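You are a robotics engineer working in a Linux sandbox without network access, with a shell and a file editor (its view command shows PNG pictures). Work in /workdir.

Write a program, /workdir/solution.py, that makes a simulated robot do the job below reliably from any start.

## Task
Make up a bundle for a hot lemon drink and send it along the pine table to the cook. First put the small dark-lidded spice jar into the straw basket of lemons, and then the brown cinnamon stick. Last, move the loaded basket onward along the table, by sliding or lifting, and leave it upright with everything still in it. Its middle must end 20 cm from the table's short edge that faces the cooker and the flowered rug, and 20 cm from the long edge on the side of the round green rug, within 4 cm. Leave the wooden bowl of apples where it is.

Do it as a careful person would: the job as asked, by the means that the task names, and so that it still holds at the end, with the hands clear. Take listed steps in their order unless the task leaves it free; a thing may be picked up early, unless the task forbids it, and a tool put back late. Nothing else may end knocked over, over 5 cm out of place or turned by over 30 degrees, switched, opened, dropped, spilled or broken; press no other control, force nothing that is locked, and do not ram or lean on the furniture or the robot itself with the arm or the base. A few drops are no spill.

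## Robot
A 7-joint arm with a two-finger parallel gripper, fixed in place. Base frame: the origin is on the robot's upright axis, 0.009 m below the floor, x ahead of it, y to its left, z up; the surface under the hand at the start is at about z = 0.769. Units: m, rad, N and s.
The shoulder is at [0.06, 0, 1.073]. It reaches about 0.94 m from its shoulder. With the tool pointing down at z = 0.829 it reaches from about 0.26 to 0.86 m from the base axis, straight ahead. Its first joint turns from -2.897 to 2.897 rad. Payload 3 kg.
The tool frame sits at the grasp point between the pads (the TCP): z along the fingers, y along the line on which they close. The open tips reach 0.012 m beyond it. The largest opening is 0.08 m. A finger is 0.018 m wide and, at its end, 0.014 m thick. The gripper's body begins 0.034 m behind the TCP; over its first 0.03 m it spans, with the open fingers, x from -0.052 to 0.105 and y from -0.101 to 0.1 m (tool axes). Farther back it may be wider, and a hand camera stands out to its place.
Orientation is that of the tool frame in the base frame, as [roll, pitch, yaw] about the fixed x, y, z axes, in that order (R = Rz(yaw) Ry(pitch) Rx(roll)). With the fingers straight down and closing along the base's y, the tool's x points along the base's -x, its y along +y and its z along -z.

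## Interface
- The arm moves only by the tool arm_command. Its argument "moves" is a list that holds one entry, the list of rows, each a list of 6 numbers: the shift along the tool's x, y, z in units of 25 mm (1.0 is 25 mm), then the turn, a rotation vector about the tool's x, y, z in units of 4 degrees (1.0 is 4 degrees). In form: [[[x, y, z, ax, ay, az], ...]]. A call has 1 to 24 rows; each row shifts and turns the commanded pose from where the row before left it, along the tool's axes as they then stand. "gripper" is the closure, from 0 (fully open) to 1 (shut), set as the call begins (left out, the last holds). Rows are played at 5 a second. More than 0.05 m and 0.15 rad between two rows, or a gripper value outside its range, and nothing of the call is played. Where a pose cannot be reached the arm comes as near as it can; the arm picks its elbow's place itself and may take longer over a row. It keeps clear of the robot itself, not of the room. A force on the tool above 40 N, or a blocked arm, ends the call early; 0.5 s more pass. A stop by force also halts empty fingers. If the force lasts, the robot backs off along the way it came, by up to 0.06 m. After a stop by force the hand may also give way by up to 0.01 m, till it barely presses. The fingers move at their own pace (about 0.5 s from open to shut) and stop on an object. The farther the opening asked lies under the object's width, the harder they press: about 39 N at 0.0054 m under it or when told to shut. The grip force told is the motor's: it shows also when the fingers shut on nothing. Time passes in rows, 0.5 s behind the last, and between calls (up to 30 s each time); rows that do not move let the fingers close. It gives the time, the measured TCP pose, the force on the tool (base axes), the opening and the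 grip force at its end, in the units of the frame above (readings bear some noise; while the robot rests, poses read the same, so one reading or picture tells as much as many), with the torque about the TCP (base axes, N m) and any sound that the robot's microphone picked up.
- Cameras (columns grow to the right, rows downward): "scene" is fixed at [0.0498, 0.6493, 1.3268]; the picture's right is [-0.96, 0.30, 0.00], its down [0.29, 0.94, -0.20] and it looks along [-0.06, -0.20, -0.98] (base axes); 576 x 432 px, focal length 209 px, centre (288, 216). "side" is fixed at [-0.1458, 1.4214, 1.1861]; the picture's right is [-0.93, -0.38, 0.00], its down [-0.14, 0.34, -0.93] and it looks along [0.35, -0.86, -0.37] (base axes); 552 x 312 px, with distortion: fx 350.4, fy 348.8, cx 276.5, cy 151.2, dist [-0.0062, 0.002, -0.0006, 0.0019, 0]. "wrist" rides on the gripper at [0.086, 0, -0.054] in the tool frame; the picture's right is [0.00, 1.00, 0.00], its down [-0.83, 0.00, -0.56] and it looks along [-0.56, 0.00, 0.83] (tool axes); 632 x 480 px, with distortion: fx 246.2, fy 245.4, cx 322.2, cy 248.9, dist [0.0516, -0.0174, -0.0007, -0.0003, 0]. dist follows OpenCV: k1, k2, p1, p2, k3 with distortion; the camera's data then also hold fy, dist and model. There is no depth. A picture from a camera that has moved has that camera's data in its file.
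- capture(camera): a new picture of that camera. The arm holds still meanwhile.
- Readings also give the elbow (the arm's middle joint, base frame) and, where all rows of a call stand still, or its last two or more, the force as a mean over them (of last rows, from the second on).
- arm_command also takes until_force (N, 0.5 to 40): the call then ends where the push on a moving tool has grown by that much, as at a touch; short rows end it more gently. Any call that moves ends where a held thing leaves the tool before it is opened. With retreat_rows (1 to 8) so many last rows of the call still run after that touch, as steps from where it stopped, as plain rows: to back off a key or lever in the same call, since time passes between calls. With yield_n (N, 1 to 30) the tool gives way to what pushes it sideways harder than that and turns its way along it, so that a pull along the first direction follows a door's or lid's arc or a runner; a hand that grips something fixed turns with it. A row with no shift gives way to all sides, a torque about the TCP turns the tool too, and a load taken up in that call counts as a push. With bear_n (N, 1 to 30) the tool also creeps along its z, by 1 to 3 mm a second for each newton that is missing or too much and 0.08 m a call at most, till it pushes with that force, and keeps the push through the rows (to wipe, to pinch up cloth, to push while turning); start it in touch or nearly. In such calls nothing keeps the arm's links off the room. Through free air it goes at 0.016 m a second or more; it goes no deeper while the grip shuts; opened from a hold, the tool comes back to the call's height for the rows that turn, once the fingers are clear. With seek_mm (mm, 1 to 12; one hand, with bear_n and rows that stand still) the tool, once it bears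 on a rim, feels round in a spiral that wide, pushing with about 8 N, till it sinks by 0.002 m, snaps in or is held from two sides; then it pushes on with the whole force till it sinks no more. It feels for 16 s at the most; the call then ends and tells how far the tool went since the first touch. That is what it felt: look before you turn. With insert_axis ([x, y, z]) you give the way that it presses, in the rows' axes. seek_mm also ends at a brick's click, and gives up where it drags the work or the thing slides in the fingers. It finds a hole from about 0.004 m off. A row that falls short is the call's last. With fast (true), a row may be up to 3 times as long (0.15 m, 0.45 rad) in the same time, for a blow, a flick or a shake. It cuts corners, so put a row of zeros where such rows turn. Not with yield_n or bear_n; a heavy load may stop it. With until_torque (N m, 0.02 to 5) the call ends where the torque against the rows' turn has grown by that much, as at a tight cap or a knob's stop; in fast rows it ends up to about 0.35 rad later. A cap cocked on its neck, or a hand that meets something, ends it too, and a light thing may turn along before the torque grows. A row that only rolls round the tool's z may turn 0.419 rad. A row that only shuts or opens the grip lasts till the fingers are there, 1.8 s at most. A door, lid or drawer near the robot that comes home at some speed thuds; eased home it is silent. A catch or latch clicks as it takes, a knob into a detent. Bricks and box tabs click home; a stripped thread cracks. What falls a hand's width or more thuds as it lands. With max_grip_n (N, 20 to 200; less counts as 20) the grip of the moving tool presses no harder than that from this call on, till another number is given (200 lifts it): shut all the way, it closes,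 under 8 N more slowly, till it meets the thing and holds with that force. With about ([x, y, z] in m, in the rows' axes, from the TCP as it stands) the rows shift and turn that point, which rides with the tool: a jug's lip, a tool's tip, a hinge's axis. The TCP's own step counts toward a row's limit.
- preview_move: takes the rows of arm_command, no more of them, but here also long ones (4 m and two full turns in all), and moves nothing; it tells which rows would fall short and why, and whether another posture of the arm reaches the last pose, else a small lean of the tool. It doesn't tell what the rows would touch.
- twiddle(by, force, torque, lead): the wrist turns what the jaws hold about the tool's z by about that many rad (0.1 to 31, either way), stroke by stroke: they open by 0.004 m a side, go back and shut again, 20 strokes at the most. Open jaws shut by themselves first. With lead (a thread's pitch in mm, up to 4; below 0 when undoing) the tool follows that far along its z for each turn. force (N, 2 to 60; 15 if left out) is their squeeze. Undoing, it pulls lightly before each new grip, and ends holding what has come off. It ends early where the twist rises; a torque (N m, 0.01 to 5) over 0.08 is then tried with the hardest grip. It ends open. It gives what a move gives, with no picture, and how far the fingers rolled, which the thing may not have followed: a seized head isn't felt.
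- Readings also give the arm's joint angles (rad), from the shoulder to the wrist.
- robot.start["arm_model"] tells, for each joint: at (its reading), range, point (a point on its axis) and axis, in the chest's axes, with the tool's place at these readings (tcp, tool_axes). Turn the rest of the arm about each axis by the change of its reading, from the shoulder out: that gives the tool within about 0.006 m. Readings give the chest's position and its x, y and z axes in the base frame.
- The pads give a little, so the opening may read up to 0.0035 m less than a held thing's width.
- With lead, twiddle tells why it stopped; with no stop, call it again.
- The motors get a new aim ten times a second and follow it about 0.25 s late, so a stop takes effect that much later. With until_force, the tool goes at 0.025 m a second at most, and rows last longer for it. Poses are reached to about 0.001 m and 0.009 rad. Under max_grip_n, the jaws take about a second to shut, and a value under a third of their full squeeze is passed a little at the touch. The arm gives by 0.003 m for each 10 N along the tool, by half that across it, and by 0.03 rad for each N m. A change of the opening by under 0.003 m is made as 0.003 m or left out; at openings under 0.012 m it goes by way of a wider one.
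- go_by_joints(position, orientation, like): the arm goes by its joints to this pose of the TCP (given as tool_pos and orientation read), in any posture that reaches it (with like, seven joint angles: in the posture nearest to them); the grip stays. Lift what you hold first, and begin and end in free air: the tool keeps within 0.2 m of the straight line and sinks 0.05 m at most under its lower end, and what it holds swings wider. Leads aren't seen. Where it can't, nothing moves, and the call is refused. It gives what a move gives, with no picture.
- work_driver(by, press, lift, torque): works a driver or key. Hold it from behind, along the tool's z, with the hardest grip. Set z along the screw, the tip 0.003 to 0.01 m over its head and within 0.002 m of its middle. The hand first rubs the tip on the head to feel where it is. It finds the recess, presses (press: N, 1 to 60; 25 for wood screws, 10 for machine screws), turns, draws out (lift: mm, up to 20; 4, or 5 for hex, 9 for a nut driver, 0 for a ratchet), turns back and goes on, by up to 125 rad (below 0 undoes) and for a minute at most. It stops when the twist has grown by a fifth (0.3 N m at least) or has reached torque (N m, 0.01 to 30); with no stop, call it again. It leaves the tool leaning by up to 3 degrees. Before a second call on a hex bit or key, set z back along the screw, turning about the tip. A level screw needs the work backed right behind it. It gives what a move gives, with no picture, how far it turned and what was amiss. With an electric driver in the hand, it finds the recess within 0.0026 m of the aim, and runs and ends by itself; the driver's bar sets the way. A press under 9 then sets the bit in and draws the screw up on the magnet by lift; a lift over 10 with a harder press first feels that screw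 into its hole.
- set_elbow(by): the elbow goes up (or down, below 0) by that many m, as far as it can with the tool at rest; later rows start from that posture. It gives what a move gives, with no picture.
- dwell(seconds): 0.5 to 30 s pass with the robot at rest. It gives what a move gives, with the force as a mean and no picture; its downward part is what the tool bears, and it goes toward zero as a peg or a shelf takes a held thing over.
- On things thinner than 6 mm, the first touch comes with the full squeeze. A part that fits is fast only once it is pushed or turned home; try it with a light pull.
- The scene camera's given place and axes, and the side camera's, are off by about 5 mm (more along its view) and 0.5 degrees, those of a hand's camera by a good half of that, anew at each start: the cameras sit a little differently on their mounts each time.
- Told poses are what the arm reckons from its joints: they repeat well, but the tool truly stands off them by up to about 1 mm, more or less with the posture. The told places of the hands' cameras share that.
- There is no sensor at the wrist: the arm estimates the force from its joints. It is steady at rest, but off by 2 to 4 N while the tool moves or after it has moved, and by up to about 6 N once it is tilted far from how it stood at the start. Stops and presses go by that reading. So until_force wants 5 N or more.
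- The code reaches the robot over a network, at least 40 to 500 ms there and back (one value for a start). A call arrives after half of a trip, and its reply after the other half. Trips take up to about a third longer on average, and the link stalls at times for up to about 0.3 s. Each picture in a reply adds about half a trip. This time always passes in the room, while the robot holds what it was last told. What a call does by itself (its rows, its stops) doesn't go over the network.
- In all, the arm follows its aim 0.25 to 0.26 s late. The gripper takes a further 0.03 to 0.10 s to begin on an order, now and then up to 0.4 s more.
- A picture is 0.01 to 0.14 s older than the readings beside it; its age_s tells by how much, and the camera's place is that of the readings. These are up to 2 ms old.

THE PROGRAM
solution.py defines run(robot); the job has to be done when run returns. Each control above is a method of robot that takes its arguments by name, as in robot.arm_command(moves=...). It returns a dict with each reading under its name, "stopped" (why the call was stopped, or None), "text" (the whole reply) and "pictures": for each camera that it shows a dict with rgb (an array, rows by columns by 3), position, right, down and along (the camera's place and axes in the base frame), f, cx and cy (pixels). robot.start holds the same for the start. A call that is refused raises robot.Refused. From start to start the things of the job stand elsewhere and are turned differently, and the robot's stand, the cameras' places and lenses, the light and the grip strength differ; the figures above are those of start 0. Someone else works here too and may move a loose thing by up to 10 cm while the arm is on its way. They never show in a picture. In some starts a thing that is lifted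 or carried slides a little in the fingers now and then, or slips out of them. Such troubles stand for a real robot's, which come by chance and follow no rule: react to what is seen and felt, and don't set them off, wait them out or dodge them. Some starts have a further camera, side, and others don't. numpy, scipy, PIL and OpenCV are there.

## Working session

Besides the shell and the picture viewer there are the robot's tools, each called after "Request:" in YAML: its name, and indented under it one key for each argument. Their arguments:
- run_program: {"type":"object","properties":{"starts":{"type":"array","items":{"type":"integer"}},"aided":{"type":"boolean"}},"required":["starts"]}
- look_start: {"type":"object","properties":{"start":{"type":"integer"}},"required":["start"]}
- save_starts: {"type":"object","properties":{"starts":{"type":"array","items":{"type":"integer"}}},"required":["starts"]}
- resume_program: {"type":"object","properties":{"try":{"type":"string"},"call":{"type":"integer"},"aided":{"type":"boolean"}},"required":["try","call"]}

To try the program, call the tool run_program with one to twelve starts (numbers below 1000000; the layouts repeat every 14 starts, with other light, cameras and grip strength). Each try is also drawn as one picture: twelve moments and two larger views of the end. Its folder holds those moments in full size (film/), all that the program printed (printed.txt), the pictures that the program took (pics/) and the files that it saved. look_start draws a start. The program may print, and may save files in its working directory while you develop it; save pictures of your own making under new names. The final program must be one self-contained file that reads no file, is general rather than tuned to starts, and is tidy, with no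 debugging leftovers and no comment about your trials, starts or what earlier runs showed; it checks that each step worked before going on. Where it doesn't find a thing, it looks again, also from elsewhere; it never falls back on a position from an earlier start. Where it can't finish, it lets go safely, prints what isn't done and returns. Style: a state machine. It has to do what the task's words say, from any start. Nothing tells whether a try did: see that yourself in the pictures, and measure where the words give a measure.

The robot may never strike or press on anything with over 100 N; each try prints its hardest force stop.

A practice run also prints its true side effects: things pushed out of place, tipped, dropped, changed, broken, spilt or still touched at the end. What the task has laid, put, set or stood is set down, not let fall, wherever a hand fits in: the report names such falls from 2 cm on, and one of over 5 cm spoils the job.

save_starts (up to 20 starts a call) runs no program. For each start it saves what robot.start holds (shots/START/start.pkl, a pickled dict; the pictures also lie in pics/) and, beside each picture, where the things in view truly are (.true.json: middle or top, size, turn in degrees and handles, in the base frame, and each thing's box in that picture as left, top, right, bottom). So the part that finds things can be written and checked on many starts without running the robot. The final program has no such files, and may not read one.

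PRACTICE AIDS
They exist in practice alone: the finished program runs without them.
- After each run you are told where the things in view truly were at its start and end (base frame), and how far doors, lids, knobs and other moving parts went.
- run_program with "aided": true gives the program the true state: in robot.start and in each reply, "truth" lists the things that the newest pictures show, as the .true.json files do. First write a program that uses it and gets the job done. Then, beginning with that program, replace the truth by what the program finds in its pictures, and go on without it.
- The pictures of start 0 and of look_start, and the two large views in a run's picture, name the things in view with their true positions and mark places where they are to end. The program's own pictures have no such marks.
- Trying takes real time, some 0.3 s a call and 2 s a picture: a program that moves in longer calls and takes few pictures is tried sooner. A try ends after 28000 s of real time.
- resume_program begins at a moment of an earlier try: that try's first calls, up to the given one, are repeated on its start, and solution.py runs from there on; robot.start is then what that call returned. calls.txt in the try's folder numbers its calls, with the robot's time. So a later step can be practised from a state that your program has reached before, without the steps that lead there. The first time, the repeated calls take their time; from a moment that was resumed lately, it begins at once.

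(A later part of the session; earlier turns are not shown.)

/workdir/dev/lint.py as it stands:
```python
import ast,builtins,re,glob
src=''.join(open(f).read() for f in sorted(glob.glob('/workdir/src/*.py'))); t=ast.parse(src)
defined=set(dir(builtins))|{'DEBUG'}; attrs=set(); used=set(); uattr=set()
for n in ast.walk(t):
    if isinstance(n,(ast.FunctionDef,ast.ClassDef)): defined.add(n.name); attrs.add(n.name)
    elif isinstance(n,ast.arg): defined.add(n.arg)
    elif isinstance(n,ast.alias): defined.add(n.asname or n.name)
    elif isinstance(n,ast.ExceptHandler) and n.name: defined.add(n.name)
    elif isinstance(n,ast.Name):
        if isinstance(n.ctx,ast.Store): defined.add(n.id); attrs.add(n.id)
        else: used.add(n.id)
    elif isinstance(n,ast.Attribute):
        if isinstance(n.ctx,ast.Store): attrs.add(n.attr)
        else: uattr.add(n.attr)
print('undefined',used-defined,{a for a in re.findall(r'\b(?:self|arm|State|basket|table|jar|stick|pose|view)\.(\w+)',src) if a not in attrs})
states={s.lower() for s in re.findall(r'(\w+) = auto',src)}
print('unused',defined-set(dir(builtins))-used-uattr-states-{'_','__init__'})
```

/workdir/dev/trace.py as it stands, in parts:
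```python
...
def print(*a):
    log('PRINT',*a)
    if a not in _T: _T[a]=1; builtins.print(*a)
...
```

View /tmp/ends028.png

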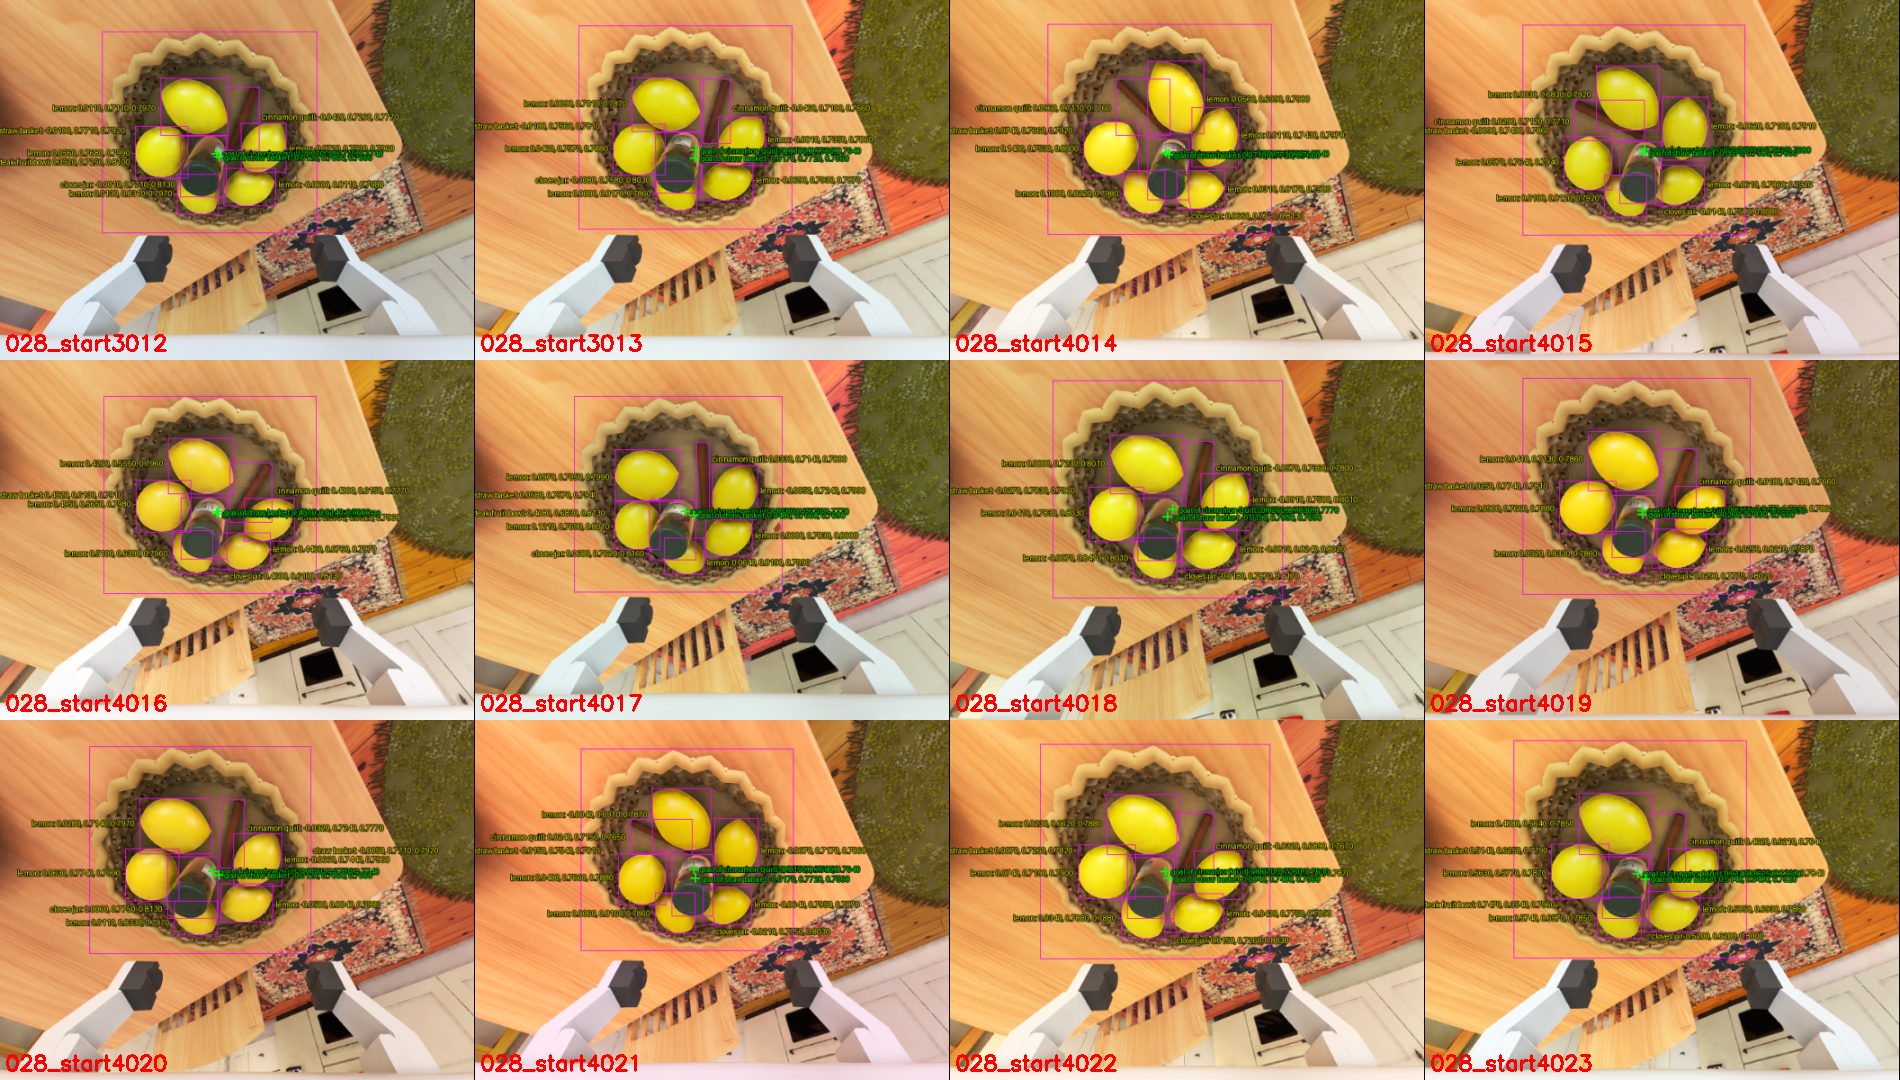

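View /tmp/ends027.png

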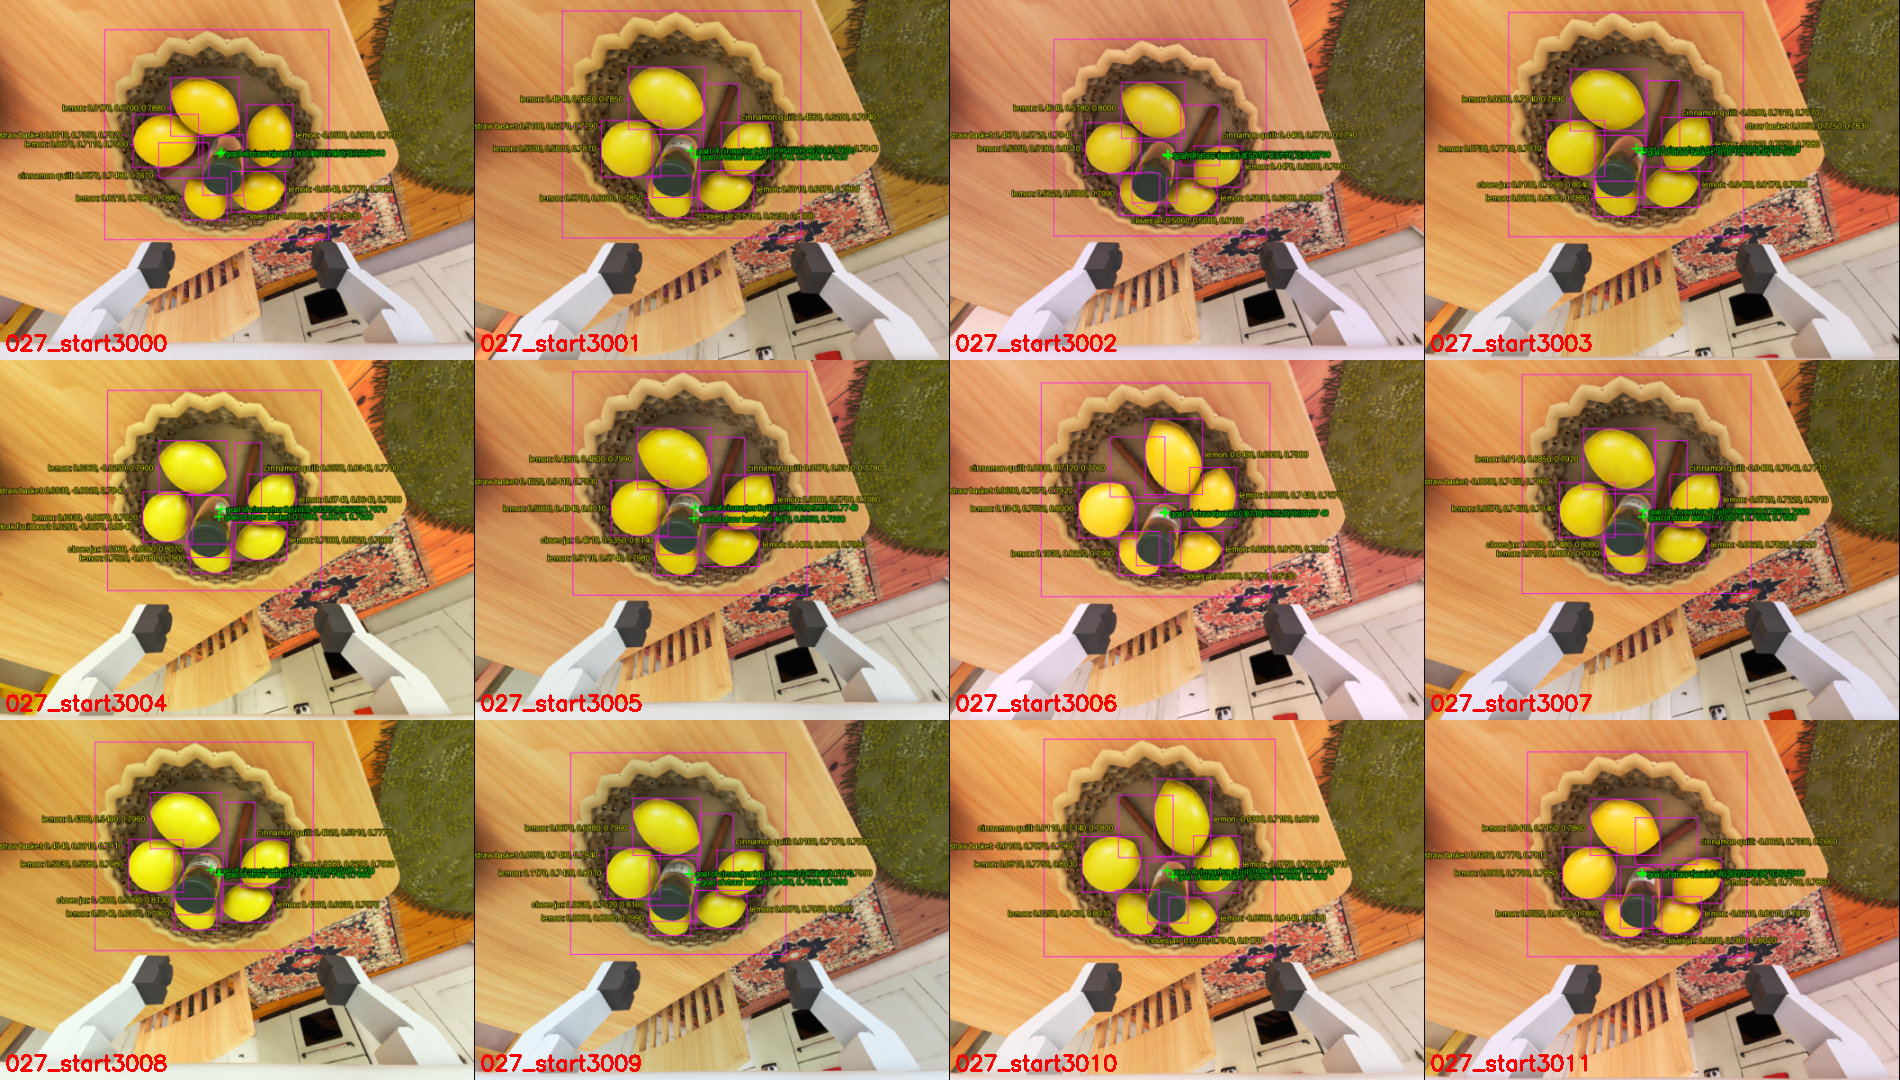

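Request:
run_program:
  starts: [51234,98761,123457,204816,333331,421003,555558,610979,707071,812346,904112,999983]
  aided: false

```text
start 51234: the program ran to its end; ended at 232 s after 156 calls; force stops 0; side effects: none; picture: runs/029_start51234/film.png
truly, at the start (base frame, m): cloves jar middle [0.351, -0.285, 0.802], turned -174.0 degrees; straw basket middle [0.463, -0.58, 0.784], turned -45.0 degrees; cinnamon quill middle [0.206, -0.243, 0.766], turned -36.0 degrees; pine table top [0.397, -0.275, 0.76], turned -45.0 degrees; red apple middle [0.622, -0.316, 0.826], turned 95.0 degrees; teak fruit bowl middle [0.626, -0.367, 0.804], turned -45.0 degrees; red apple middle [0.591, -0.402, 0.828], turned -135.0 degrees; red apple middle [0.671, -0.388, 0.826], turned -25.0 degrees
truly, at the end (base frame, m): cloves jar middle [0.709, -0.019, 0.807], turned -178.0 degrees; straw basket middle [0.705, -0.01, 0.784], turned -38.0 degrees; cinnamon quill middle [0.67, 0.024, 0.77], turned -103.0 degrees; pine table top [0.397, -0.275, 0.76], turned -45.0 degrees; lemon middle [0.687, 0.057, 0.789], turned 144.0 degrees; lemon middle [0.743, 0.041, 0.79], turned 110.0 degrees; lemon middle [0.646, -0.031, 0.79], turned -107.0 degrees; lemon middle [0.705, -0.073, 0.792], turned -35.0 degrees; lemon middle [0.765, -0.028, 0.79], turned 37.0 degrees; red apple middle [0.622, -0.316, 0.826], turned 95.0 degrees; teak fruit bowl middle [0.626, -0.367, 0.804], turned -45.0 degrees; red apple middle [0.671, -0.388, 0.826], turned -25.0 degrees
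The jar and the stick are in the basket, which stands 0.2 cm from the cook's place.

start 98761: the program ran to its end; ended at 224 s after 141 calls; force stops 0; side effects: none; picture: runs/029_start98761/film.png
truly, at the start (base frame, m): cloves jar middle [0.616, -0.104, 0.795], turned -22.0 degrees; straw basket middle [0.814, 0.095, 0.779], turned 7.0 degrees; cinnamon quill middle [0.555, 0.291, 0.759], turned 100.0 degrees; pine table top [0.533, 0.23, 0.752], turned 7.0 degrees
truly, at the end (base frame, m): cloves jar middle [0.507, 0.644, 0.8], turned -4.0 degrees; straw basket middle [0.512, 0.635, 0.779], turned 7.0 degrees; cinnamon quill middle [0.51, 0.58, 0.764], turned -161.0 degrees; pine table top [0.533, 0.23, 0.752], turned 7.0 degrees; lemon middle [0.444, 0.647, 0.784], turned -134.0 degrees; lemon middle [0.471, 0.579, 0.785], turned -81.0 degrees; lemon middle [0.501, 0.703, 0.786], turned 154.0 degrees; lemon middle [0.565, 0.593, 0.787], turned 21.0 degrees; lemon middle [0.571, 0.667, 0.785], turned 82.0 degrees; red apple middle [0.704, 0.382, 0.819], turned 147.0 degrees; teak fruit bowl middle [0.747, 0.354, 0.796], turned 7.0 degrees; red apple middle [0.791, 0.377, 0.819], turned 27.0 degrees
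The jar and the stick are in the basket, which stands 0.2 cm from the cook's place.

start 123457: the program ran to its end; ended at 246 s after 154 calls; force stops 0; side effects: none; picture: runs/029_start123457/film.png
truly, at the start (base frame, m): cloves jar middle [0.616, -0.104, 0.795], turned -22.0 degrees; straw basket middle [0.814, 0.094, 0.779], turned 7.0 degrees; cinnamon quill middle [0.555, 0.291, 0.759], turned 100.0 degrees; pine table top [0.533, 0.23, 0.752], turned 7.0 degrees; red apple middle [0.704, 0.382, 0.819], turned 147.0 degrees; red apple middle [0.753, 0.305, 0.821], turned -83.0 degrees; teak fruit bowl middle [0.747, 0.354, 0.796], turned 7.0 degrees; red apple middle [0.791, 0.377, 0.819], turned 27.0 degrees; lemon middle [0.746, 0.106, 0.784], turned -134.0 degrees; lemon middle [0.803, 0.161, 0.786], turned 154.0 degrees
truly, at the end (base frame, m): cloves jar middle [0.516, 0.644, 0.8], turned -11.0 degrees; straw basket middle [0.508, 0.634, 0.779], turned 0.0 degrees; cinnamon quill middle [0.496, 0.58, 0.764], turned -177.0 degrees; pine table top [0.533, 0.23, 0.752], turned 7.0 degrees; lemon middle [0.444, 0.652, 0.784], turned -141.0 degrees; lemon middle [0.454, 0.587, 0.785], turned -105.0 degrees; lemon middle [0.506, 0.703, 0.786], turned 147.0 degrees; lemon middle [0.554, 0.583, 0.787], turned 10.0 degrees; lemon middle [0.572, 0.658, 0.785], turned 75.0 degrees; red apple middle [0.704, 0.382, 0.819], turned 147.0 degrees; teak fruit bowl middle [0.747, 0.354, 0.796], turned 7.0 degrees; red apple middle [0.791, 0.377, 0.819], turned 27.0 degrees
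The jar and the stick are in the basket, which stands 0.3 cm from the cook's place.

start 204816: the program ran to its end; ended at 198 s after 138 calls; force stops 0; side effects: none; picture: runs/029_start204816/film.png
truly, at the start (base frame, m): cloves jar middle [0.24, 0.449, 0.808], turned -21.0 degrees; straw basket middle [0.612, 0.462, 0.792], turned 38.0 degrees; cinnamon quill middle [0.226, 0.38, 0.771], turned -144.0 degrees; pine table top [0.302, 0.431, 0.766], turned 38.0 degrees; lemon middle [0.55, 0.437, 0.797], turned -103.0 degrees; lemon middle [0.617, 0.396, 0.798], turned -31.0 degrees; lemon middle [0.569, 0.512, 0.798], turned -175.0 degrees; lemon middle [0.677, 0.446, 0.8], turned 41.0 degrees; red apple middle [0.45, 0.61, 0.834], turned -52.0 degrees; lemon middle [0.646, 0.518, 0.798], turned 113.0 degrees; red apple middle [0.369, 0.651, 0.833], turned 178.0 degrees; teak fruit bowl middle [0.419, 0.649, 0.81], turned 38.0 degrees; red apple middle [0.445, 0.691, 0.833], turned 58.0 degrees
truly, at the end (base frame, m): cloves jar middle [0.073, 0.763, 0.813], turned -50.0 degrees; straw basket middle [0.076, 0.763, 0.792], turned 37.0 degrees; cinnamon quill middle [0.102, 0.712, 0.776], turned -134.0 degrees; pine table top [0.302, 0.431, 0.766], turned 38.0 degrees; lemon middle [0.013, 0.74, 0.797], turned -104.0 degrees; lemon middle [0.065, 0.697, 0.798], turned -56.0 degrees; lemon middle [0.033, 0.815, 0.798], turned -175.0 degrees; lemon middle [0.141, 0.749, 0.8], turned 47.0 degrees; lemon middle [0.11, 0.819, 0.798], turned 112.0 degrees; red apple middle [0.369, 0.651, 0.833], turned 178.0 degrees; teak fruit bowl middle [0.419, 0.649, 0.81], turned 38.0 degrees; red apple middle [0.445, 0.691, 0.833],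 turned 58.0 degrees
The jar and the stick are in the basket, which stands 0.1 cm from the cook's place.

start 333331: the program ran to its end; ended at 216 s after 150 calls; force stops 0; side effects: none; picture: runs/029_start333331/film.png
truly, at the start (base frame, m): cloves jar middle [0.616, -0.104, 0.795], turned -22.0 degrees; straw basket middle [0.814, 0.095, 0.779], turned 7.0 degrees; cinnamon quill middle [0.555, 0.291, 0.759], turned 100.0 degrees; pine table top [0.533, 0.23, 0.752], turned 7.0 degrees
truly, at the end (base frame, m): cloves jar middle [0.516, 0.627, 0.8], turned -26.0 degrees; straw basket middle [0.505, 0.629, 0.779], turned 7.0 degrees; cinnamon quill middle [0.452, 0.624, 0.764], turned 123.0 degrees; pine table top [0.533, 0.23, 0.752], turned 7.0 degrees; lemon middle [0.441, 0.665, 0.784], turned -165.0 degrees; lemon middle [0.477, 0.57, 0.785], turned -62.0 degrees; lemon middle [0.494, 0.698, 0.786], turned 154.0 degrees; lemon middle [0.554, 0.582, 0.787], turned 10.0 degrees; lemon middle [0.565, 0.662, 0.785], turned 82.0 degrees; red apple middle [0.704, 0.382, 0.819], turned 147.0 degrees; teak fruit bowl middle [0.747, 0.354, 0.796], turned 7.0 degrees; red apple middle [0.791, 0.377, 0.819], turned 27.0 degrees
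The jar and the stick are in the basket, which stands 0.3 cm from the cook's place.

start 421003: the program ran to its end; ended at 252 s after 175 calls; force stops 0; side effects: none; picture: runs/029_start421003/film.png
truly, at the start (base frame, m): cloves jar middle [0.495, 0.041, 0.809], turned -53.0 degrees; straw basket middle [0.724, -0.013, 0.793], turned 3.0 degrees; cinnamon quill middle [0.38, 0.343, 0.773], turned -81.0 degrees; pine table top [0.455, 0.144, 0.766], turned 3.0 degrees; red apple middle [0.637, 0.283, 0.833], turned 143.0 degrees; teak fruit bowl middle [0.677, 0.252, 0.81], turned 3.0 degrees; red apple middle [0.68, 0.202, 0.835], turned -87.0 degrees; red apple middle [0.723, 0.271, 0.833], turned 23.0 degrees
truly, at the end (base frame, m): cloves jar middle [0.462, 0.547, 0.814], turned -55.0 degrees; straw basket middle [0.453, 0.549, 0.793], turned 7.0 degrees; cinnamon quill middle [0.399, 0.541, 0.778], turned 127.0 degrees; pine table top [0.455, 0.144, 0.766], turned 3.0 degrees; lemon middle [0.387, 0.58, 0.798], turned -167.0 degrees; lemon middle [0.442, 0.616, 0.799], turned 154.0 degrees; lemon middle [0.431, 0.486, 0.799], turned -48.0 degrees; lemon middle [0.501, 0.502, 0.801], turned 10.0 degrees; lemon middle [0.513, 0.581, 0.798], turned 82.0 degrees; red apple middle [0.637, 0.283, 0.833], turned 143.0 degrees; teak fruit bowl middle [0.677, 0.252, 0.81], turned 3.0 degrees; red apple middle [0.723, 0.271, 0.833], turned 23.0 degrees
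STOW_STICK: the thing slipped out of the fingers.
The jar and the stick are in the basket, which stands 1.0 cm from the cook's place.

start 555558: the program ran to its end; ended at 245 s after 180 calls; force stops 0; side effects: none; picture: runs/029_start555558/film.png
truly, at the start (base frame, m): cloves jar middle [0.24, 0.449, 0.808], turned -21.0 degrees; straw basket middle [0.612, 0.462, 0.792], turned 38.0 degrees; cinnamon quill middle [0.225, 0.38, 0.771], turned -144.0 degrees; pine table top [0.302, 0.432, 0.766], turned 38.0 degrees; red apple middle [0.45, 0.61, 0.834], turned -52.0 degrees; red apple middle [0.368, 0.651, 0.833], turned 178.0 degrees; lemon middle [0.55, 0.437, 0.797], turned -103.0 degrees; teak fruit bowl middle [0.419, 0.649, 0.81], turned 38.0 degrees; lemon middle [0.569, 0.512, 0.798], turned -175.0 degrees; red apple middle [0.445, 0.691, 0.833], turned 58.0 degrees
truly, at the end (base frame, m): cloves jar middle [0.076, 0.75, 0.813], turned -42.0 degrees; straw basket middle [0.072, 0.749, 0.792], turned 45.0 degrees; cinnamon quill middle [0.034, 0.703, 0.776], turned -19.0 degrees; pine table top [0.302, 0.432, 0.766], turned 38.0 degrees; lemon middle [0.005, 0.73, 0.797], turned -119.0 degrees; lemon middle [0.023, 0.793, 0.798], turned -168.0 degrees; lemon middle [0.088, 0.686, 0.798], turned -21.0 degrees; lemon middle [0.098, 0.809, 0.798], turned 120.0 degrees; lemon middle [0.139, 0.74, 0.8], turned 48.0 degrees; red apple middle [0.368, 0.651, 0.833], turned 178.0 degrees; teak fruit bowl middle [0.419, 0.649, 0.81], turned 38.0 degrees; red apple middle [0.445, 0.691, 0.833], turned 58.0 degrees; red apple middle [0.45, 0.61, 0.834], turned -52.0 degrees
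STOW_STICK: the thing slipped out of the fingers.
STOW_STICK: the thing slipped out of the fingers.
The jar and the stick are in the basket, which stands 1.1 cm from the cook's place.

start 610979: the program ran to its end; ended at 216 s after 126 calls; force stops 0; side effects: none; picture: runs/029_start610979/film.png
truly, at the start (base frame, m): cloves jar middle [0.616, -0.104, 0.795], turned -22.0 degrees; straw basket middle [0.814, 0.094, 0.779], turned 7.0 degrees; cinnamon quill middle [0.555, 0.291, 0.759], turned 100.0 degrees; pine table top [0.533, 0.23, 0.752], turned 7.0 degrees
truly, at the end (base frame, m): cloves jar middle [0.506, 0.63, 0.8], turned -4.0 degrees; straw basket middle [0.507, 0.626, 0.779], turned 7.0 degrees; cinnamon quill middle [0.509, 0.57, 0.764], turned -155.0 degrees; pine table top [0.533, 0.23, 0.752], turned 7.0 degrees; lemon middle [0.439, 0.637, 0.784], turned -134.0 degrees; lemon middle [0.468, 0.569, 0.785], turned -79.0 degrees; lemon middle [0.495, 0.693, 0.786], turned 154.0 degrees; lemon middle [0.561, 0.584, 0.787], turned 21.0 degrees; lemon middle [0.566, 0.657, 0.785], turned 82.0 degrees; red apple middle [0.704, 0.382, 0.819], turned 147.0 degrees; teak fruit bowl middle [0.747, 0.354, 0.796], turned 7.0 degrees; red apple middle [0.791, 0.377, 0.819], turned 27.0 degrees
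The jar and the stick are in the basket, which stands 0.3 cm from the cook's place.

start 707071: the program ran to its end; ended at 259 s after 169 calls; force stops 0; side effects: none; picture: runs/029_start707071/film.png
truly, at the start (base frame, m): cloves jar middle [0.409, 0.405, 0.797], turned 40.0 degrees; straw basket middle [0.596, 0.534, 0.781], turned 45.0 degrees; cinnamon quill middle [0.164, 0.495, 0.761], turned 131.0 degrees; pine table top [0.292, 0.47, 0.755], turned 45.0 degrees; lemon middle [0.538, 0.503, 0.786], turned -96.0 degrees; lemon middle [0.608, 0.47, 0.786], turned -24.0 degrees; lemon middle [0.549, 0.578, 0.787], turned -168.0 degrees; lemon middle [0.662, 0.525, 0.788], turned 48.0 degrees
truly, at the end (base frame, m): cloves jar middle [0.029, 0.778, 0.802], turned 24.0 degrees; straw basket middle [0.023, 0.776, 0.781], turned 45.0 degrees; cinnamon quill middle [-0.015, 0.741, 0.766], turned 162.0 degrees; pine table top [0.292, 0.47, 0.755], turned 45.0 degrees; lemon middle [-0.048, 0.768, 0.786], turned -132.0 degrees; lemon middle [0.04, 0.715, 0.786], turned -16.0 degrees; lemon middle [-0.024, 0.824, 0.787], turned -168.0 degrees; lemon middle [0.088, 0.768, 0.788], turned 48.0 degrees; lemon middle [0.05, 0.835, 0.786], turned 120.0 degrees; red apple middle [0.334, 0.695, 0.822], turned -175.0 degrees; teak fruit bowl middle [0.385, 0.699, 0.799], turned 45.0 degrees; red apple middle [0.406, 0.744, 0.822], turned 65.0 degrees
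STOW_STICK: the thing slipped out of the fingers.
The jar and the stick are in the basket, which stands 0.3 cm from the cook's place.

start 812346: the program ran to its end; ended at 197 s after 125 calls; force stops 0; side effects: none; picture: runs/029_start812346/film.png
truly, at the start (base frame, m): cloves jar middle [0.24, 0.449, 0.808], turned -21.0 degrees; straw basket middle [0.612, 0.462, 0.792], turned 38.0 degrees; cinnamon quill middle [0.225, 0.38, 0.771], turned -144.0 degrees; pine table top [0.302, 0.432, 0.766], turned 38.0 degrees; red apple middle [0.368, 0.651, 0.833], turned 178.0 degrees; red apple middle [0.45, 0.61, 0.834], turned -52.0 degrees
truly, at the end (base frame, m): cloves jar middle [0.066, 0.77, 0.813], turned -49.0 degrees; straw basket middle [0.071, 0.767, 0.792], turned 37.0 degrees; cinnamon quill middle [0.097, 0.713, 0.776], turned -134.0 degrees; pine table top [0.302, 0.432, 0.766], turned 38.0 degrees; lemon middle [0.009, 0.743, 0.797], turned -104.0 degrees; lemon middle [0.061, 0.699, 0.798], turned -51.0 degrees; lemon middle [0.029, 0.818, 0.798], turned -175.0 degrees; lemon middle [0.137, 0.755, 0.8], turned 50.0 degrees; lemon middle [0.106, 0.823, 0.798], turned 112.0 degrees; red apple middle [0.368, 0.651, 0.833], turned 178.0 degrees; teak fruit bowl middle [0.419, 0.649, 0.81], turned 38.0 degrees; red apple middle [0.445, 0.691, 0.833], turned 58.0 degrees
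The jar and the stick are in the basket, which stands 0.1 cm from the cook's place.

start 904112: the program ran to its end; ended at 230 s after 173 calls; force stops 0; side effects: none; picture: runs/029_start904112/film.png
truly, at the start (base frame, m): cloves jar middle [0.45, -0.196, 0.811], turned 50.0 degrees; straw basket middle [0.727, -0.003, 0.794], turned -1.0 degrees; cinnamon quill middle [0.461, 0.016, 0.775], turned 130.0 degrees; pine table top [0.467, 0.167, 0.768], turned -1.0 degrees; lemon middle [0.665, 0.016, 0.799], turned -142.0 degrees; lemon middle [0.691, -0.056, 0.8], turned -70.0 degrees; lemon middle [0.725, 0.061, 0.8], turned 146.0 degrees; lemon middle [0.767, -0.055, 0.801], turned 2.0 degrees; lemon middle [0.788, 0.018, 0.799], turned 74.0 degrees; red apple middle [0.695, 0.213, 0.837], turned -91.0 degrees
truly, at the end (base frame, m): cloves jar middle [0.507, 0.563, 0.816], turned 81.0 degrees; straw basket middle [0.5, 0.567, 0.794], turned 5.0 degrees; cinnamon quill middle [0.45, 0.566, 0.779], turned 120.0 degrees; pine table top [0.467, 0.167, 0.768], turned -1.0 degrees; lemon middle [0.438, 0.603, 0.799], turned -175.0 degrees; lemon middle [0.49, 0.631, 0.8], turned 154.0 degrees; lemon middle [0.473, 0.508, 0.8], turned -55.0 degrees; lemon middle [0.556, 0.595, 0.799], turned 82.0 degrees; lemon middle [0.544, 0.519, 0.801], turned 8.0 degrees; red apple middle [0.656, 0.296, 0.835], turned 139.0 degrees; teak fruit bowl middle [0.695, 0.263, 0.813], turned -1.0 degrees; red apple middle [0.742, 0.28, 0.835], turned 19.0 degrees
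STOW_STICK: the thing slipped out of the fingers.
The jar and the stick are in the basket, which stands 0.7 cm from the cook's place.

start 999983: the program ran to its end; ended at 258 s after 174 calls; force stops 1, the hardest at 40 N; side effects: none; picture: runs/029_start999983/film.png
truly, at the start (base frame, m): cloves jar middle [0.616, -0.104, 0.795], turned -22.0 degrees; straw basket middle [0.814, 0.095, 0.779], turned 7.0 degrees; cinnamon quill middle [0.555, 0.291, 0.759], turned 100.0 degrees; pine table top [0.533, 0.23, 0.752], turned 7.0 degrees; red apple middle [0.704, 0.382, 0.819], turned 147.0 degrees
truly, at the end (base frame, m): cloves jar middle [0.516, 0.624, 0.8], turned -5.0 degrees; straw basket middle [0.509, 0.628, 0.779], turned 7.0 degrees; cinnamon quill middle [0.455, 0.624, 0.764], turned 123.0 degrees; pine table top [0.533, 0.23, 0.752], turned 7.0 degrees; lemon middle [0.443, 0.665, 0.784], turned -166.0 degrees; lemon middle [0.499, 0.697, 0.786], turned 155.0 degrees; lemon middle [0.487, 0.568, 0.785], turned -52.0 degrees; lemon middle [0.558, 0.581, 0.787], turned 10.0 degrees; lemon middle [0.569, 0.66, 0.785], turned 82.0 degrees; red apple middle [0.704, 0.382, 0.819], turned 147.0 degrees; teak fruit bowl middle [0.747, 0.354, 0.796], turned 7.0 degrees; red apple middle [0.791, 0.377, 0.819], turned 27.0 degrees
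STOW_STICK: stopped in row 5: the force on the tool passed its limit at 40 N (the readings are from after the stop); the commanded pose is now the measured one.
The jar and the stick are in the basket, which stands 0.2 cm from the cook's place.
```

```bash
cd /workdir && sed -n 85,112p runs/028_start4021/calls.txt | cut -c1-240
```

```text
85 108.4 s arm_command
86 112.6 s arm_command
87 112.7 s capture
88 117.7 s arm_command
89 119.7 s arm_command
90 120.5 s arm_command
91 122.2 s arm_command
92 123.2 s arm_command
93 125.2 s arm_command
94 126.2 s arm_command
95 127.2 s arm_command
96 127.3 s capture
97 128.3 s arm_command
98 128.4 s capture
99 131.7 s arm_command
100 131.8 s capture
101 132.8 s arm_command
102 132.9 s capture
103 133.9 s preview_move
104 134.9 s arm_command
105 140.4 s arm_command
106 141.2 s arm_command
107 141.3 s capture
108 143.3 s arm_command
109 143.4 s capture
110 144.7 s arm_command
111 147.8 s arm_command
112 150.7 s arm_command
```

```bash
cd /workdir && cat runs/029_start999983/printed.txt; awk '{printf "%s:%s:%s  ", $1,$2,substr($4,1,3)} END{print ""}' runs/029_start999983/calls.txt | fold -w 220; ls runs/029_start999983/pics | grep png | tr '\n' ' '; ls runs/029_start999983/film; ls dev src; cat dev/build.sh
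```

```text
STOW_STICK: stopped in row 5: the force on the tool passed its limit at 40 N (the readings are from after the stop); the commanded pose is now the measured one.
The jar and the stick are in the basket, which stands 0.2 cm from the cook's place.
1:1.6:arm  2:4.5:arm  3:4.6:cap  4:7.1:arm  5:7.2:cap  6:9.1:arm  7:9.3:cap  8:13.5:arm  9:13.6:cap  10:16.5:arm  11:16.7:cap  12:19.6:arm  13:19.7:cap  14:21.9:arm  15:22.0:cap  16:24.1:arm  17:24.3:cap  18:27.0:arm  19
:27.2:cap  20:31.9:go_  21:38.0:arm  22:39.6:arm  23:39.7:cap  24:40.7:arm  25:40.8:cap  26:41.9:arm  27:42.1:cap  28:43.3:arm  29:45.9:arm  30:46.0:cap  31:47.6:arm  32:47.7:cap  33:50.6:arm  34:50.7:cap  35:51.9:arm  3
6:52.0:cap  37:53.2:pre  38:54.5:arm  39:56.1:arm  40:56.3:cap  41:59.8:arm  42:60.9:arm  43:61.9:arm  44:63.8:arm  45:65.0:arm  46:66.3:arm  47:66.4:cap  48:67.5:arm  49:67.7:cap  50:68.8:pre  51:70.1:arm  52:71.9:arm  
53:72.0:cap  54:75.3:arm  55:76.4:arm  56:77.4:arm  57:79.3:arm  58:80.5:arm  59:81.8:arm  60:81.9:cap  61:83.1:arm  62:83.2:cap  63:86.7:arm  64:86.8:cap  65:87.9:arm  66:88.1:cap  67:88.4:pre  68:89.8:arm  69:90.0:cap 
 70:92.9:arm  71:95.7:arm  72:96.7:arm  73:99.3:arm  74:102.7:arm  75:102.8:cap  76:107.3:arm  77:109.2:arm  78:110.1:arm  79:112.0:arm  80:113.1:arm  81:115.1:arm  82:116.2:arm  83:117.2:arm  84:117.3:cap  85:118.5:arm 
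 86:118.6:cap  87:121.0:arm  88:121.2:cap  89:122.3:arm  90:122.4:cap  91:123.9:pre  92:125.4:arm  93:127.3:arm  94:127.4:cap  95:129.4:arm  96:129.5:cap  97:131.6:arm  98:134.9:arm  99:138.9:arm  100:139.1:cap  101:143.
4:arm  102:144.9:arm  103:145.8:arm  104:147.3:arm  105:150.0:arm  106:154.2:arm  107:156.7:arm  108:159.9:arm  109:160.7:arm  110:162.4:arm  111:163.4:arm  112:164.9:arm  113:166.3:arm  114:167.6:arm  115:170.0:arm  116
:170.1:cap  117:171.3:arm  118:171.4:cap  119:173.2:arm  120:173.3:cap  121:174.5:arm  122:174.6:cap  123:177.6:arm  124:177.8:cap  125:179.0:arm  126:179.1:cap  127:180.3:pre  128:182.2:arm  129:183.8:arm  130:184.0:cap
  131:186.1:arm  132:186.2:cap  133:188.2:arm  134:191.4:arm  135:195.3:arm  136:195.4:cap  137:199.9:arm  138:201.5:arm  139:202.3:arm  140:203.8:arm  141:204.9:arm  142:206.7:arm  143:208.0:arm  144:209.2:arm  145:210.
7:arm  146:210.8:cap  147:211.9:arm  148:212.1:cap  149:214.7:arm  150:214.8:cap  151:216.3:arm  152:216.5:cap  153:216.9:pre  154:219.1:arm  155:222.9:arm  156:223.1:cap  157:226.6:arm  158:228.2:arm  159:229.3:arm  160
:231.9:arm  161:234.6:arm  162:237.2:arm  163:239.9:arm  164:242.7:arm  165:246.1:arm  166:248.0:arm  167:249.6:arm  168:251.2:arm  169:252.4:arm  170:253.5:arm  171:256.1:arm  172:256.2:cap  173:257.3:arm  174:257.5:cap
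  
000_scene.png 000_side.png 000_wrist.png 003_wrist.png 006_wrist.png 008_wrist.png 011_wrist.png 013_wrist.png 016_wrist.png 018_wrist.png 020_wrist.png 023_wrist.png 028_wrist.png 030_wrist.png 032_wrist.png 036_wrist.png 038_wrist.png 041_wrist.png 043_wrist.png 048_wrist.png 056_wrist.png 059_wrist.png 063_wrist.png 072_wrist.png 074_wrist.png 077_wrist.png 079_wrist.png 082_wrist.png 090_wrist.png 101_wrist.png 103_wrist.png 106_wrist.png 108_wrist.png 112_wrist.png 115_wrist.png 120_wrist.png 139_wrist.png 142_wrist.png 144_wrist.png 146_wrist.png 148_wrist.png 150_wrist.png 155_wrist.png 157_wrist.png 162_wrist.png 173_wrist.png 175_wrist.png 178_wrist.png 180_wrist.png 184_wrist.png 203_wrist.png 205_wrist.png 00_0s.png
01_20s.png
02_43s.png
03_62s.png
04_81s.png
05_99s.png
06_113s.png
07_135s.png
08_162s.png
09_191s.png
10_227s.png
11_258s.png
dev:
aided.py
base.py
bp.py
build.sh
check28.py
colstat.py
data.py
ds.py
events.py
j3.py
legs.py
lem.py
lem2.py
lib.py
lint.py
mont.py
pads.py
plan0.py
quiet.py
show.py
slips.py
stage_drop.py
stage_letgo.py
stage_nook.py
stage_p.py
stage_slide.py
sub.py
sum.py
t1.py
t2.py
t3.py
t4.py
t5.py
t6.py
t7.py
tb.py
tb2.py
tb3.py
tb4.py
tj.py
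tj2.py
tj3.py
tj4.py
tj5.py
tj6.py
tj7.py
tj8.py
tk.py
tk2.py
tk3.py
tk4.py
tl.py
tp.py
tr.py
tr2.py
trace.py
troute.py
ts.py
ts2.py
ts3.py
ts4.py
ts5.py
ts6.py
ts7.py
ts8.py
v1.py

src:
00_head.py
10_geometry.py
12_bodies.py
15_hand.py
20_view.py
30_table.py
40_jar.py
45_basket.py
50_stick.py
60_plans.py
70_arm.py
80_job.py
#!/bin/bash
cd /workdir
if [ "$1" = final ]; then cat src/*.py | grep -v 'DEBUG\.append' > solution.py; else cat src/*.py dev/trace.py $@ > solution.py; fi
python -c "import ast;exec(open('solution.py').read())" && wc -l solution.py
python dev/lint.py
```

View /workdir/runs/029_start999983/film.png

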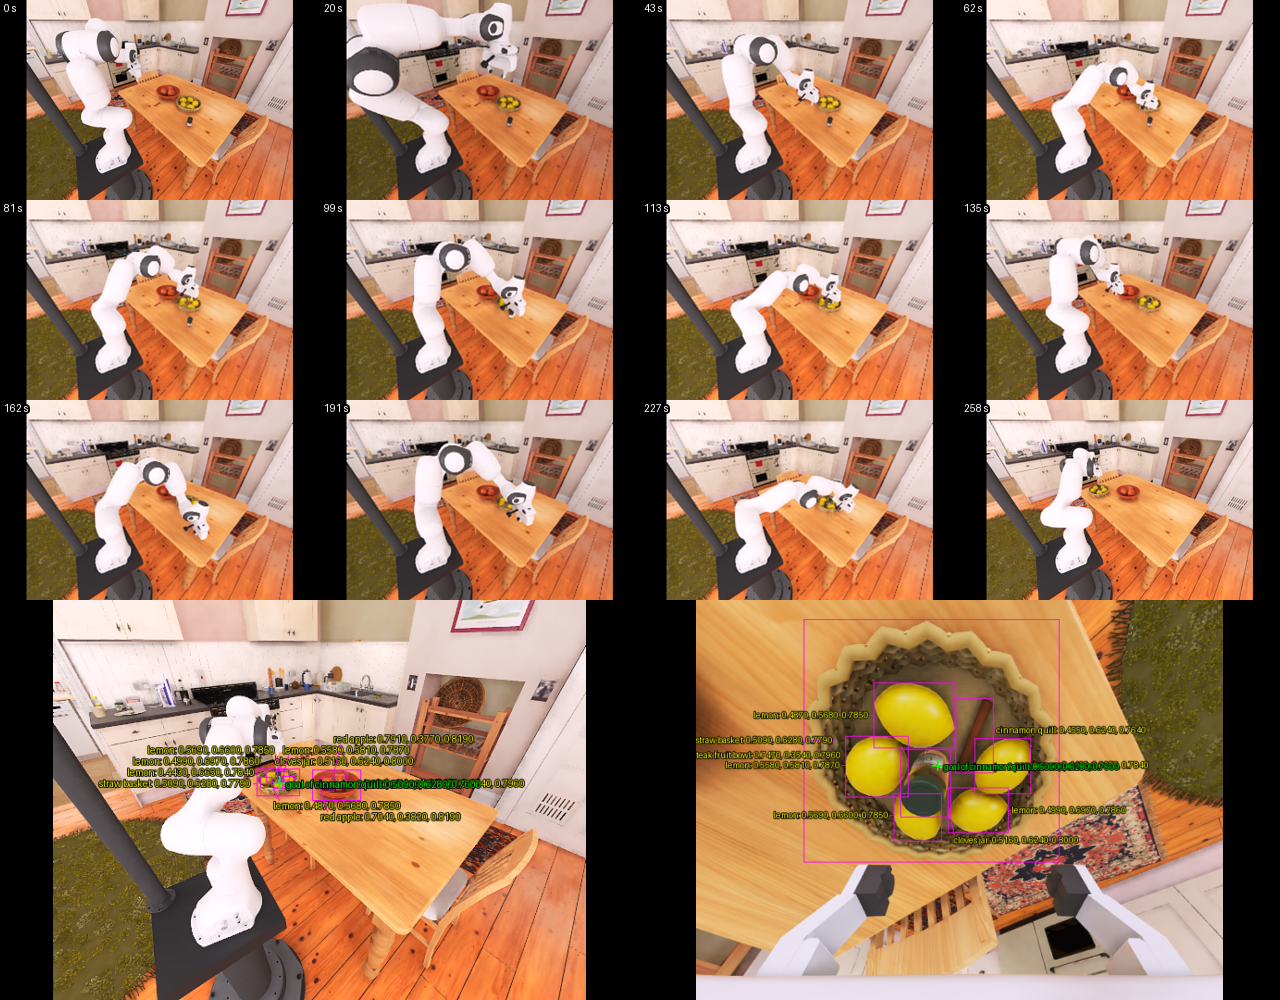

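```bash
cd /workdir && cp solution.py dev/final_v1.py && cat dev/trace.py && cat > solution.py <<'E'
def run(robot):
    s = robot.start
    print({k: s[k] for k in ("tool_pos", "orientation", "force", "moment", "opening", "stopped") if k in s})
E
```

```text
# ---- development tracing
import builtins, json, time, traceback
DEBUG=[]; _LOG=[]; _T={}
np.set_printoptions(precision=4,suppress=True,linewidth=220)
def log(*a):
    with open('out.txt','a') as f: builtins.print(*a,file=f)
def print(*a):
    log('PRINT',*a)
    if a not in _T: _T[a]=1; builtins.print(*a)
def _s(x):
    if isinstance(x,Rod): return 'Rod(%s h%.0f t%.0f L%.3f)'%(x.middle,np.degrees(heading(x.axis)),np.degrees(x.tilt),x.span)
    if isinstance(x,Dish): return 'Dish(%s r%.3f)'%(x.centre,x.radius)
    if isinstance(x,Pose): return 'Pose(%s y%.0f tw%.0f l%.0f)'%(x.position,np.degrees(x.yaw),np.degrees(x.twist),np.degrees(length(x.lean)))
    if isinstance(x,(list,tuple)): return '['+', '.join(_s(y) for y in x[:6])+']'
    if isinstance(x,(float,np.floating)): return '%.4g'%x
    return str(x)
def _trace(f,name):
    def g(*a,**k):
        DEBUG.clear(); t=time.process_time(); r=f(*a,**k); log('   ',name,_s(r),_s(DEBUG) if DEBUG else '','%.1fs'%(time.process_time()-t)); return r
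    return g
for _n in 'find_mount find_height find_table find_goal find_bowl find_basket find_jar find_stick jar_stays stick_stays plan_jar plan_stick open_spot'.split(): globals()[_n]=_trace(globals()[_n],_n)
for _c,_n in ((Job,'reachable'),(Job,'set_down'),(Arm,'reaches')): setattr(_c,_n,_trace(getattr(_c,_n),_n))
_step=Job.step
def _st(self,state):
    log('STATE',state.name,self.arm.reading['time_s']); return _step(self,state)
Job.step=_st
class _Spy:
    def __init__(s,r): s.r=r; s.start=r.start; s.Refused=r.Refused; s.last=r.start; s.n=0
    def arm_command(s,**k):
        r=s.last=s.r.arm_command(**k); s.n+=1
        log('      #%d'%s.n,len(k['moves'][0]),{a:b for a,b in k.items() if a!='moves'} or '',_s(Pose.from_reading(r)),'F',r['force'],'q',np.round(r['joint angles'],1)[2:6],'o',r['opening'],r['grasp_force'],r['stopped'] or '',r.get('sound') or ''); return r
    def go_by_joints(s,**k):
        s.n+=1; r=s.last=s.r.go_by_joints(**k); log('      #%d JOINTS'%s.n,_s(Pose.from_reading(r)),r['joint angles'],r['stopped']); return r
    def preview_move(s,**k):
        s.n+=1; r=s.r.preview_move(**k)
        if 'every row' not in r['text']: log('      preview',r['text'][:300].replace('\n',' '))
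        return r
    def capture(s,**k):
        r=s.r.capture(**k); s.n+=1; seen=r.get('truth') or []
        _LOG.append(dict(label=str(len(_LOG)),truth=seen,seen=seen,opening=s.last['opening'],p=s.last['tool_pos'],o=s.last['orientation'])); json.dump(_LOG,open('log.json','w'))
        log('      #%d PIC'%s.n,len(_LOG)-1,[(t['name'][:4],t['centre'],t['yaw'],t['tilt']) for t in seen if t['name'][:4] in('clov','stra','cinn')] or ''); return r
_run=run
def run(robot):
    try: _run(_Spy(robot))
    except Exception: log(traceback.format_exc()); raise
```

Request:
resume_program:
  try: "029_start999983"
  call: 103

```text
start 999983: the program ran to its end; ended at 146 s after 0 calls; force stops 0; side effects: cinnamon quill is still touched; picture: runs/030_start999983/film.png
truly, at the start (base frame, m): cloves jar middle [0.616, -0.104, 0.795], turned -22.0 degrees; straw basket middle [0.814, 0.095, 0.779], turned 7.0 degrees; cinnamon quill middle [0.555, 0.291, 0.759], turned 100.0 degrees; pine table top [0.533, 0.23, 0.752], turned 7.0 degrees; red apple middle [0.704, 0.382, 0.819], turned 147.0 degrees
truly, at the end (base frame, m): cloves jar middle [0.82, 0.089, 0.8], turned -6.0 degrees; straw basket middle [0.814, 0.095, 0.779], turned 7.0 degrees; cinnamon quill middle [0.757, 0.09, 0.772], turned 122.0 degrees; pine table top [0.533, 0.23, 0.752], turned 7.0 degrees; lemon middle [0.748, 0.132, 0.784], turned -166.0 degrees; lemon middle [0.787, 0.033, 0.785], turned -54.0 degrees; lemon middle [0.804, 0.162, 0.786], turned 154.0 degrees; lemon middle [0.862, 0.046, 0.787], turned 10.0 degrees; lemon middle [0.874, 0.126, 0.785], turned 82.0 degrees; red apple middle [0.753, 0.305, 0.821], turned -83.0 degrees; teak fruit bowl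 middle [0.747, 0.354, 0.796], turned 7.0 degrees; red apple middle [0.791, 0.377, 0.819], turned 27.0 degrees; red apple middle [0.704, 0.382, 0.819], turned 147.0 degrees
{'tool_pos': [0.7331, 0.0747, 0.7794], 'orientation': [3.129, 0.002, -2.58], 'force': [-1.5, 0.7, -2.9], 'moment': [0.07, 0.0, -0.14], 'opening': 0.0106, 'stopped': None}
```

Request:
resume_program:
  try: "029_start999983"
  call: 104

```text
start 999983: the program ran to its end; ended at 147 s after 0 calls; force stops 1, the hardest at 40 N; side effects: cinnamon quill is still touched; picture: runs/031_start999983/film.png
truly, at the start (base frame, m): cloves jar middle [0.616, -0.104, 0.795], turned -22.0 degrees; straw basket middle [0.814, 0.095, 0.779], turned 7.0 degrees; cinnamon quill middle [0.555, 0.291, 0.759], turned 100.0 degrees; pine table top [0.533, 0.23, 0.752], turned 7.0 degrees; red apple middle [0.704, 0.382, 0.819], turned 147.0 degrees
truly, at the end (base frame, m): cloves jar middle [0.82, 0.089, 0.8], turned -6.0 degrees; straw basket middle [0.814, 0.095, 0.779], turned 7.0 degrees; cinnamon quill middle [0.759, 0.09, 0.769], turned 122.0 degrees; pine table top [0.533, 0.23, 0.752], turned 7.0 degrees; lemon middle [0.748, 0.132, 0.784], turned -166.0 degrees; lemon middle [0.789, 0.034, 0.785], turned -53.0 degrees; lemon middle [0.804, 0.162, 0.786], turned 154.0 degrees; lemon middle [0.862, 0.046, 0.787], turned 10.0 degrees; lemon middle [0.874, 0.126, 0.785], turned 82.0 degrees; red apple middle [0.753, 0.305, 0.821], turned -83.0 degrees; teak fruit bowl middle [0.747, 0.354, 0.796], turned 7.0 degrees; red apple middle [0.791, 0.377, 0.819], turned 27.0 degrees; red apple middle [0.704, 0.382, 0.819], turned 147.0 degrees
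{'tool_pos': [0.7356, 0.0747, 0.7762], 'orientation': [-3.128, 0.003, -2.583], 'force': [-4.1, 1.9, -0.8], 'moment': [-0.31, -0.32, -0.21], 'opening': 0.0106, 'stopped': 'stopped in row 5: the force on the tool passed its limit at 40 N (the readings are from after the stop); the commanded pose is now the measured one'}
```

Request:
resume_program:
  try: "029_start999983"
  call: 140

```text
start 999983: the program ran to its end; ended at 204 s after 0 calls; force stops 1, the hardest at 40 N; side effects: cinnamon quill is still touched; lemon is still touched; picture: runs/032_start999983/film.png
truly, at the start (base frame, m): cloves jar middle [0.616, -0.104, 0.795], turned -22.0 degrees; straw basket middle [0.814, 0.095, 0.779], turned 7.0 degrees; cinnamon quill middle [0.555, 0.291, 0.759], turned 100.0 degrees; pine table top [0.533, 0.23, 0.752], turned 7.0 degrees; red apple middle [0.704, 0.382, 0.819], turned 147.0 degrees
truly, at the end (base frame, m): cloves jar middle [0.821, 0.089, 0.8], turned -6.0 degrees; straw basket middle [0.814, 0.095, 0.779], turned 7.0 degrees; cinnamon quill middle [0.761, 0.09, 0.77], turned 122.0 degrees; pine table top [0.533, 0.23, 0.752], turned 7.0 degrees; lemon middle [0.748, 0.132, 0.784], turned -166.0 degrees; lemon middle [0.791, 0.034, 0.785], turned -53.0 degrees; lemon middle [0.804, 0.162, 0.786], turned 154.0 degrees; lemon middle [0.862, 0.046, 0.787], turned 10.0 degrees; lemon middle [0.874, 0.126, 0.785], turned 82.0 degrees; red apple middle [0.753, 0.305, 0.821], turned -83.0 degrees; teak fruit bowl middle [0.747, 0.354, 0.796], turned 7.0 degrees; red apple middle [0.791, 0.377, 0.819], turned 27.0 degrees; red apple middle [0.704, 0.382, 0.819], turned 147.0 degrees
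{'tool_pos': [0.7369, 0.0748, 0.7771], 'orientation': [-3.138, 0.0, -2.581], 'force': [-2.5, 1.3, -0.1], 'moment': [-0.21, -0.25, 0.05], 'opening': 0.0106, 'stopped': "stopped in row 4: the force on the tool changed by as much as was asked; the commanded pose now lies on the row's line, as far along as the tool got"}
```

```bash
cd /workdir && cp dev/final_v1.py solution.py && md5sum solution.py
```

```text
da2f480e29d9e7a5f74c55f4e3980fe1  solution.py
```

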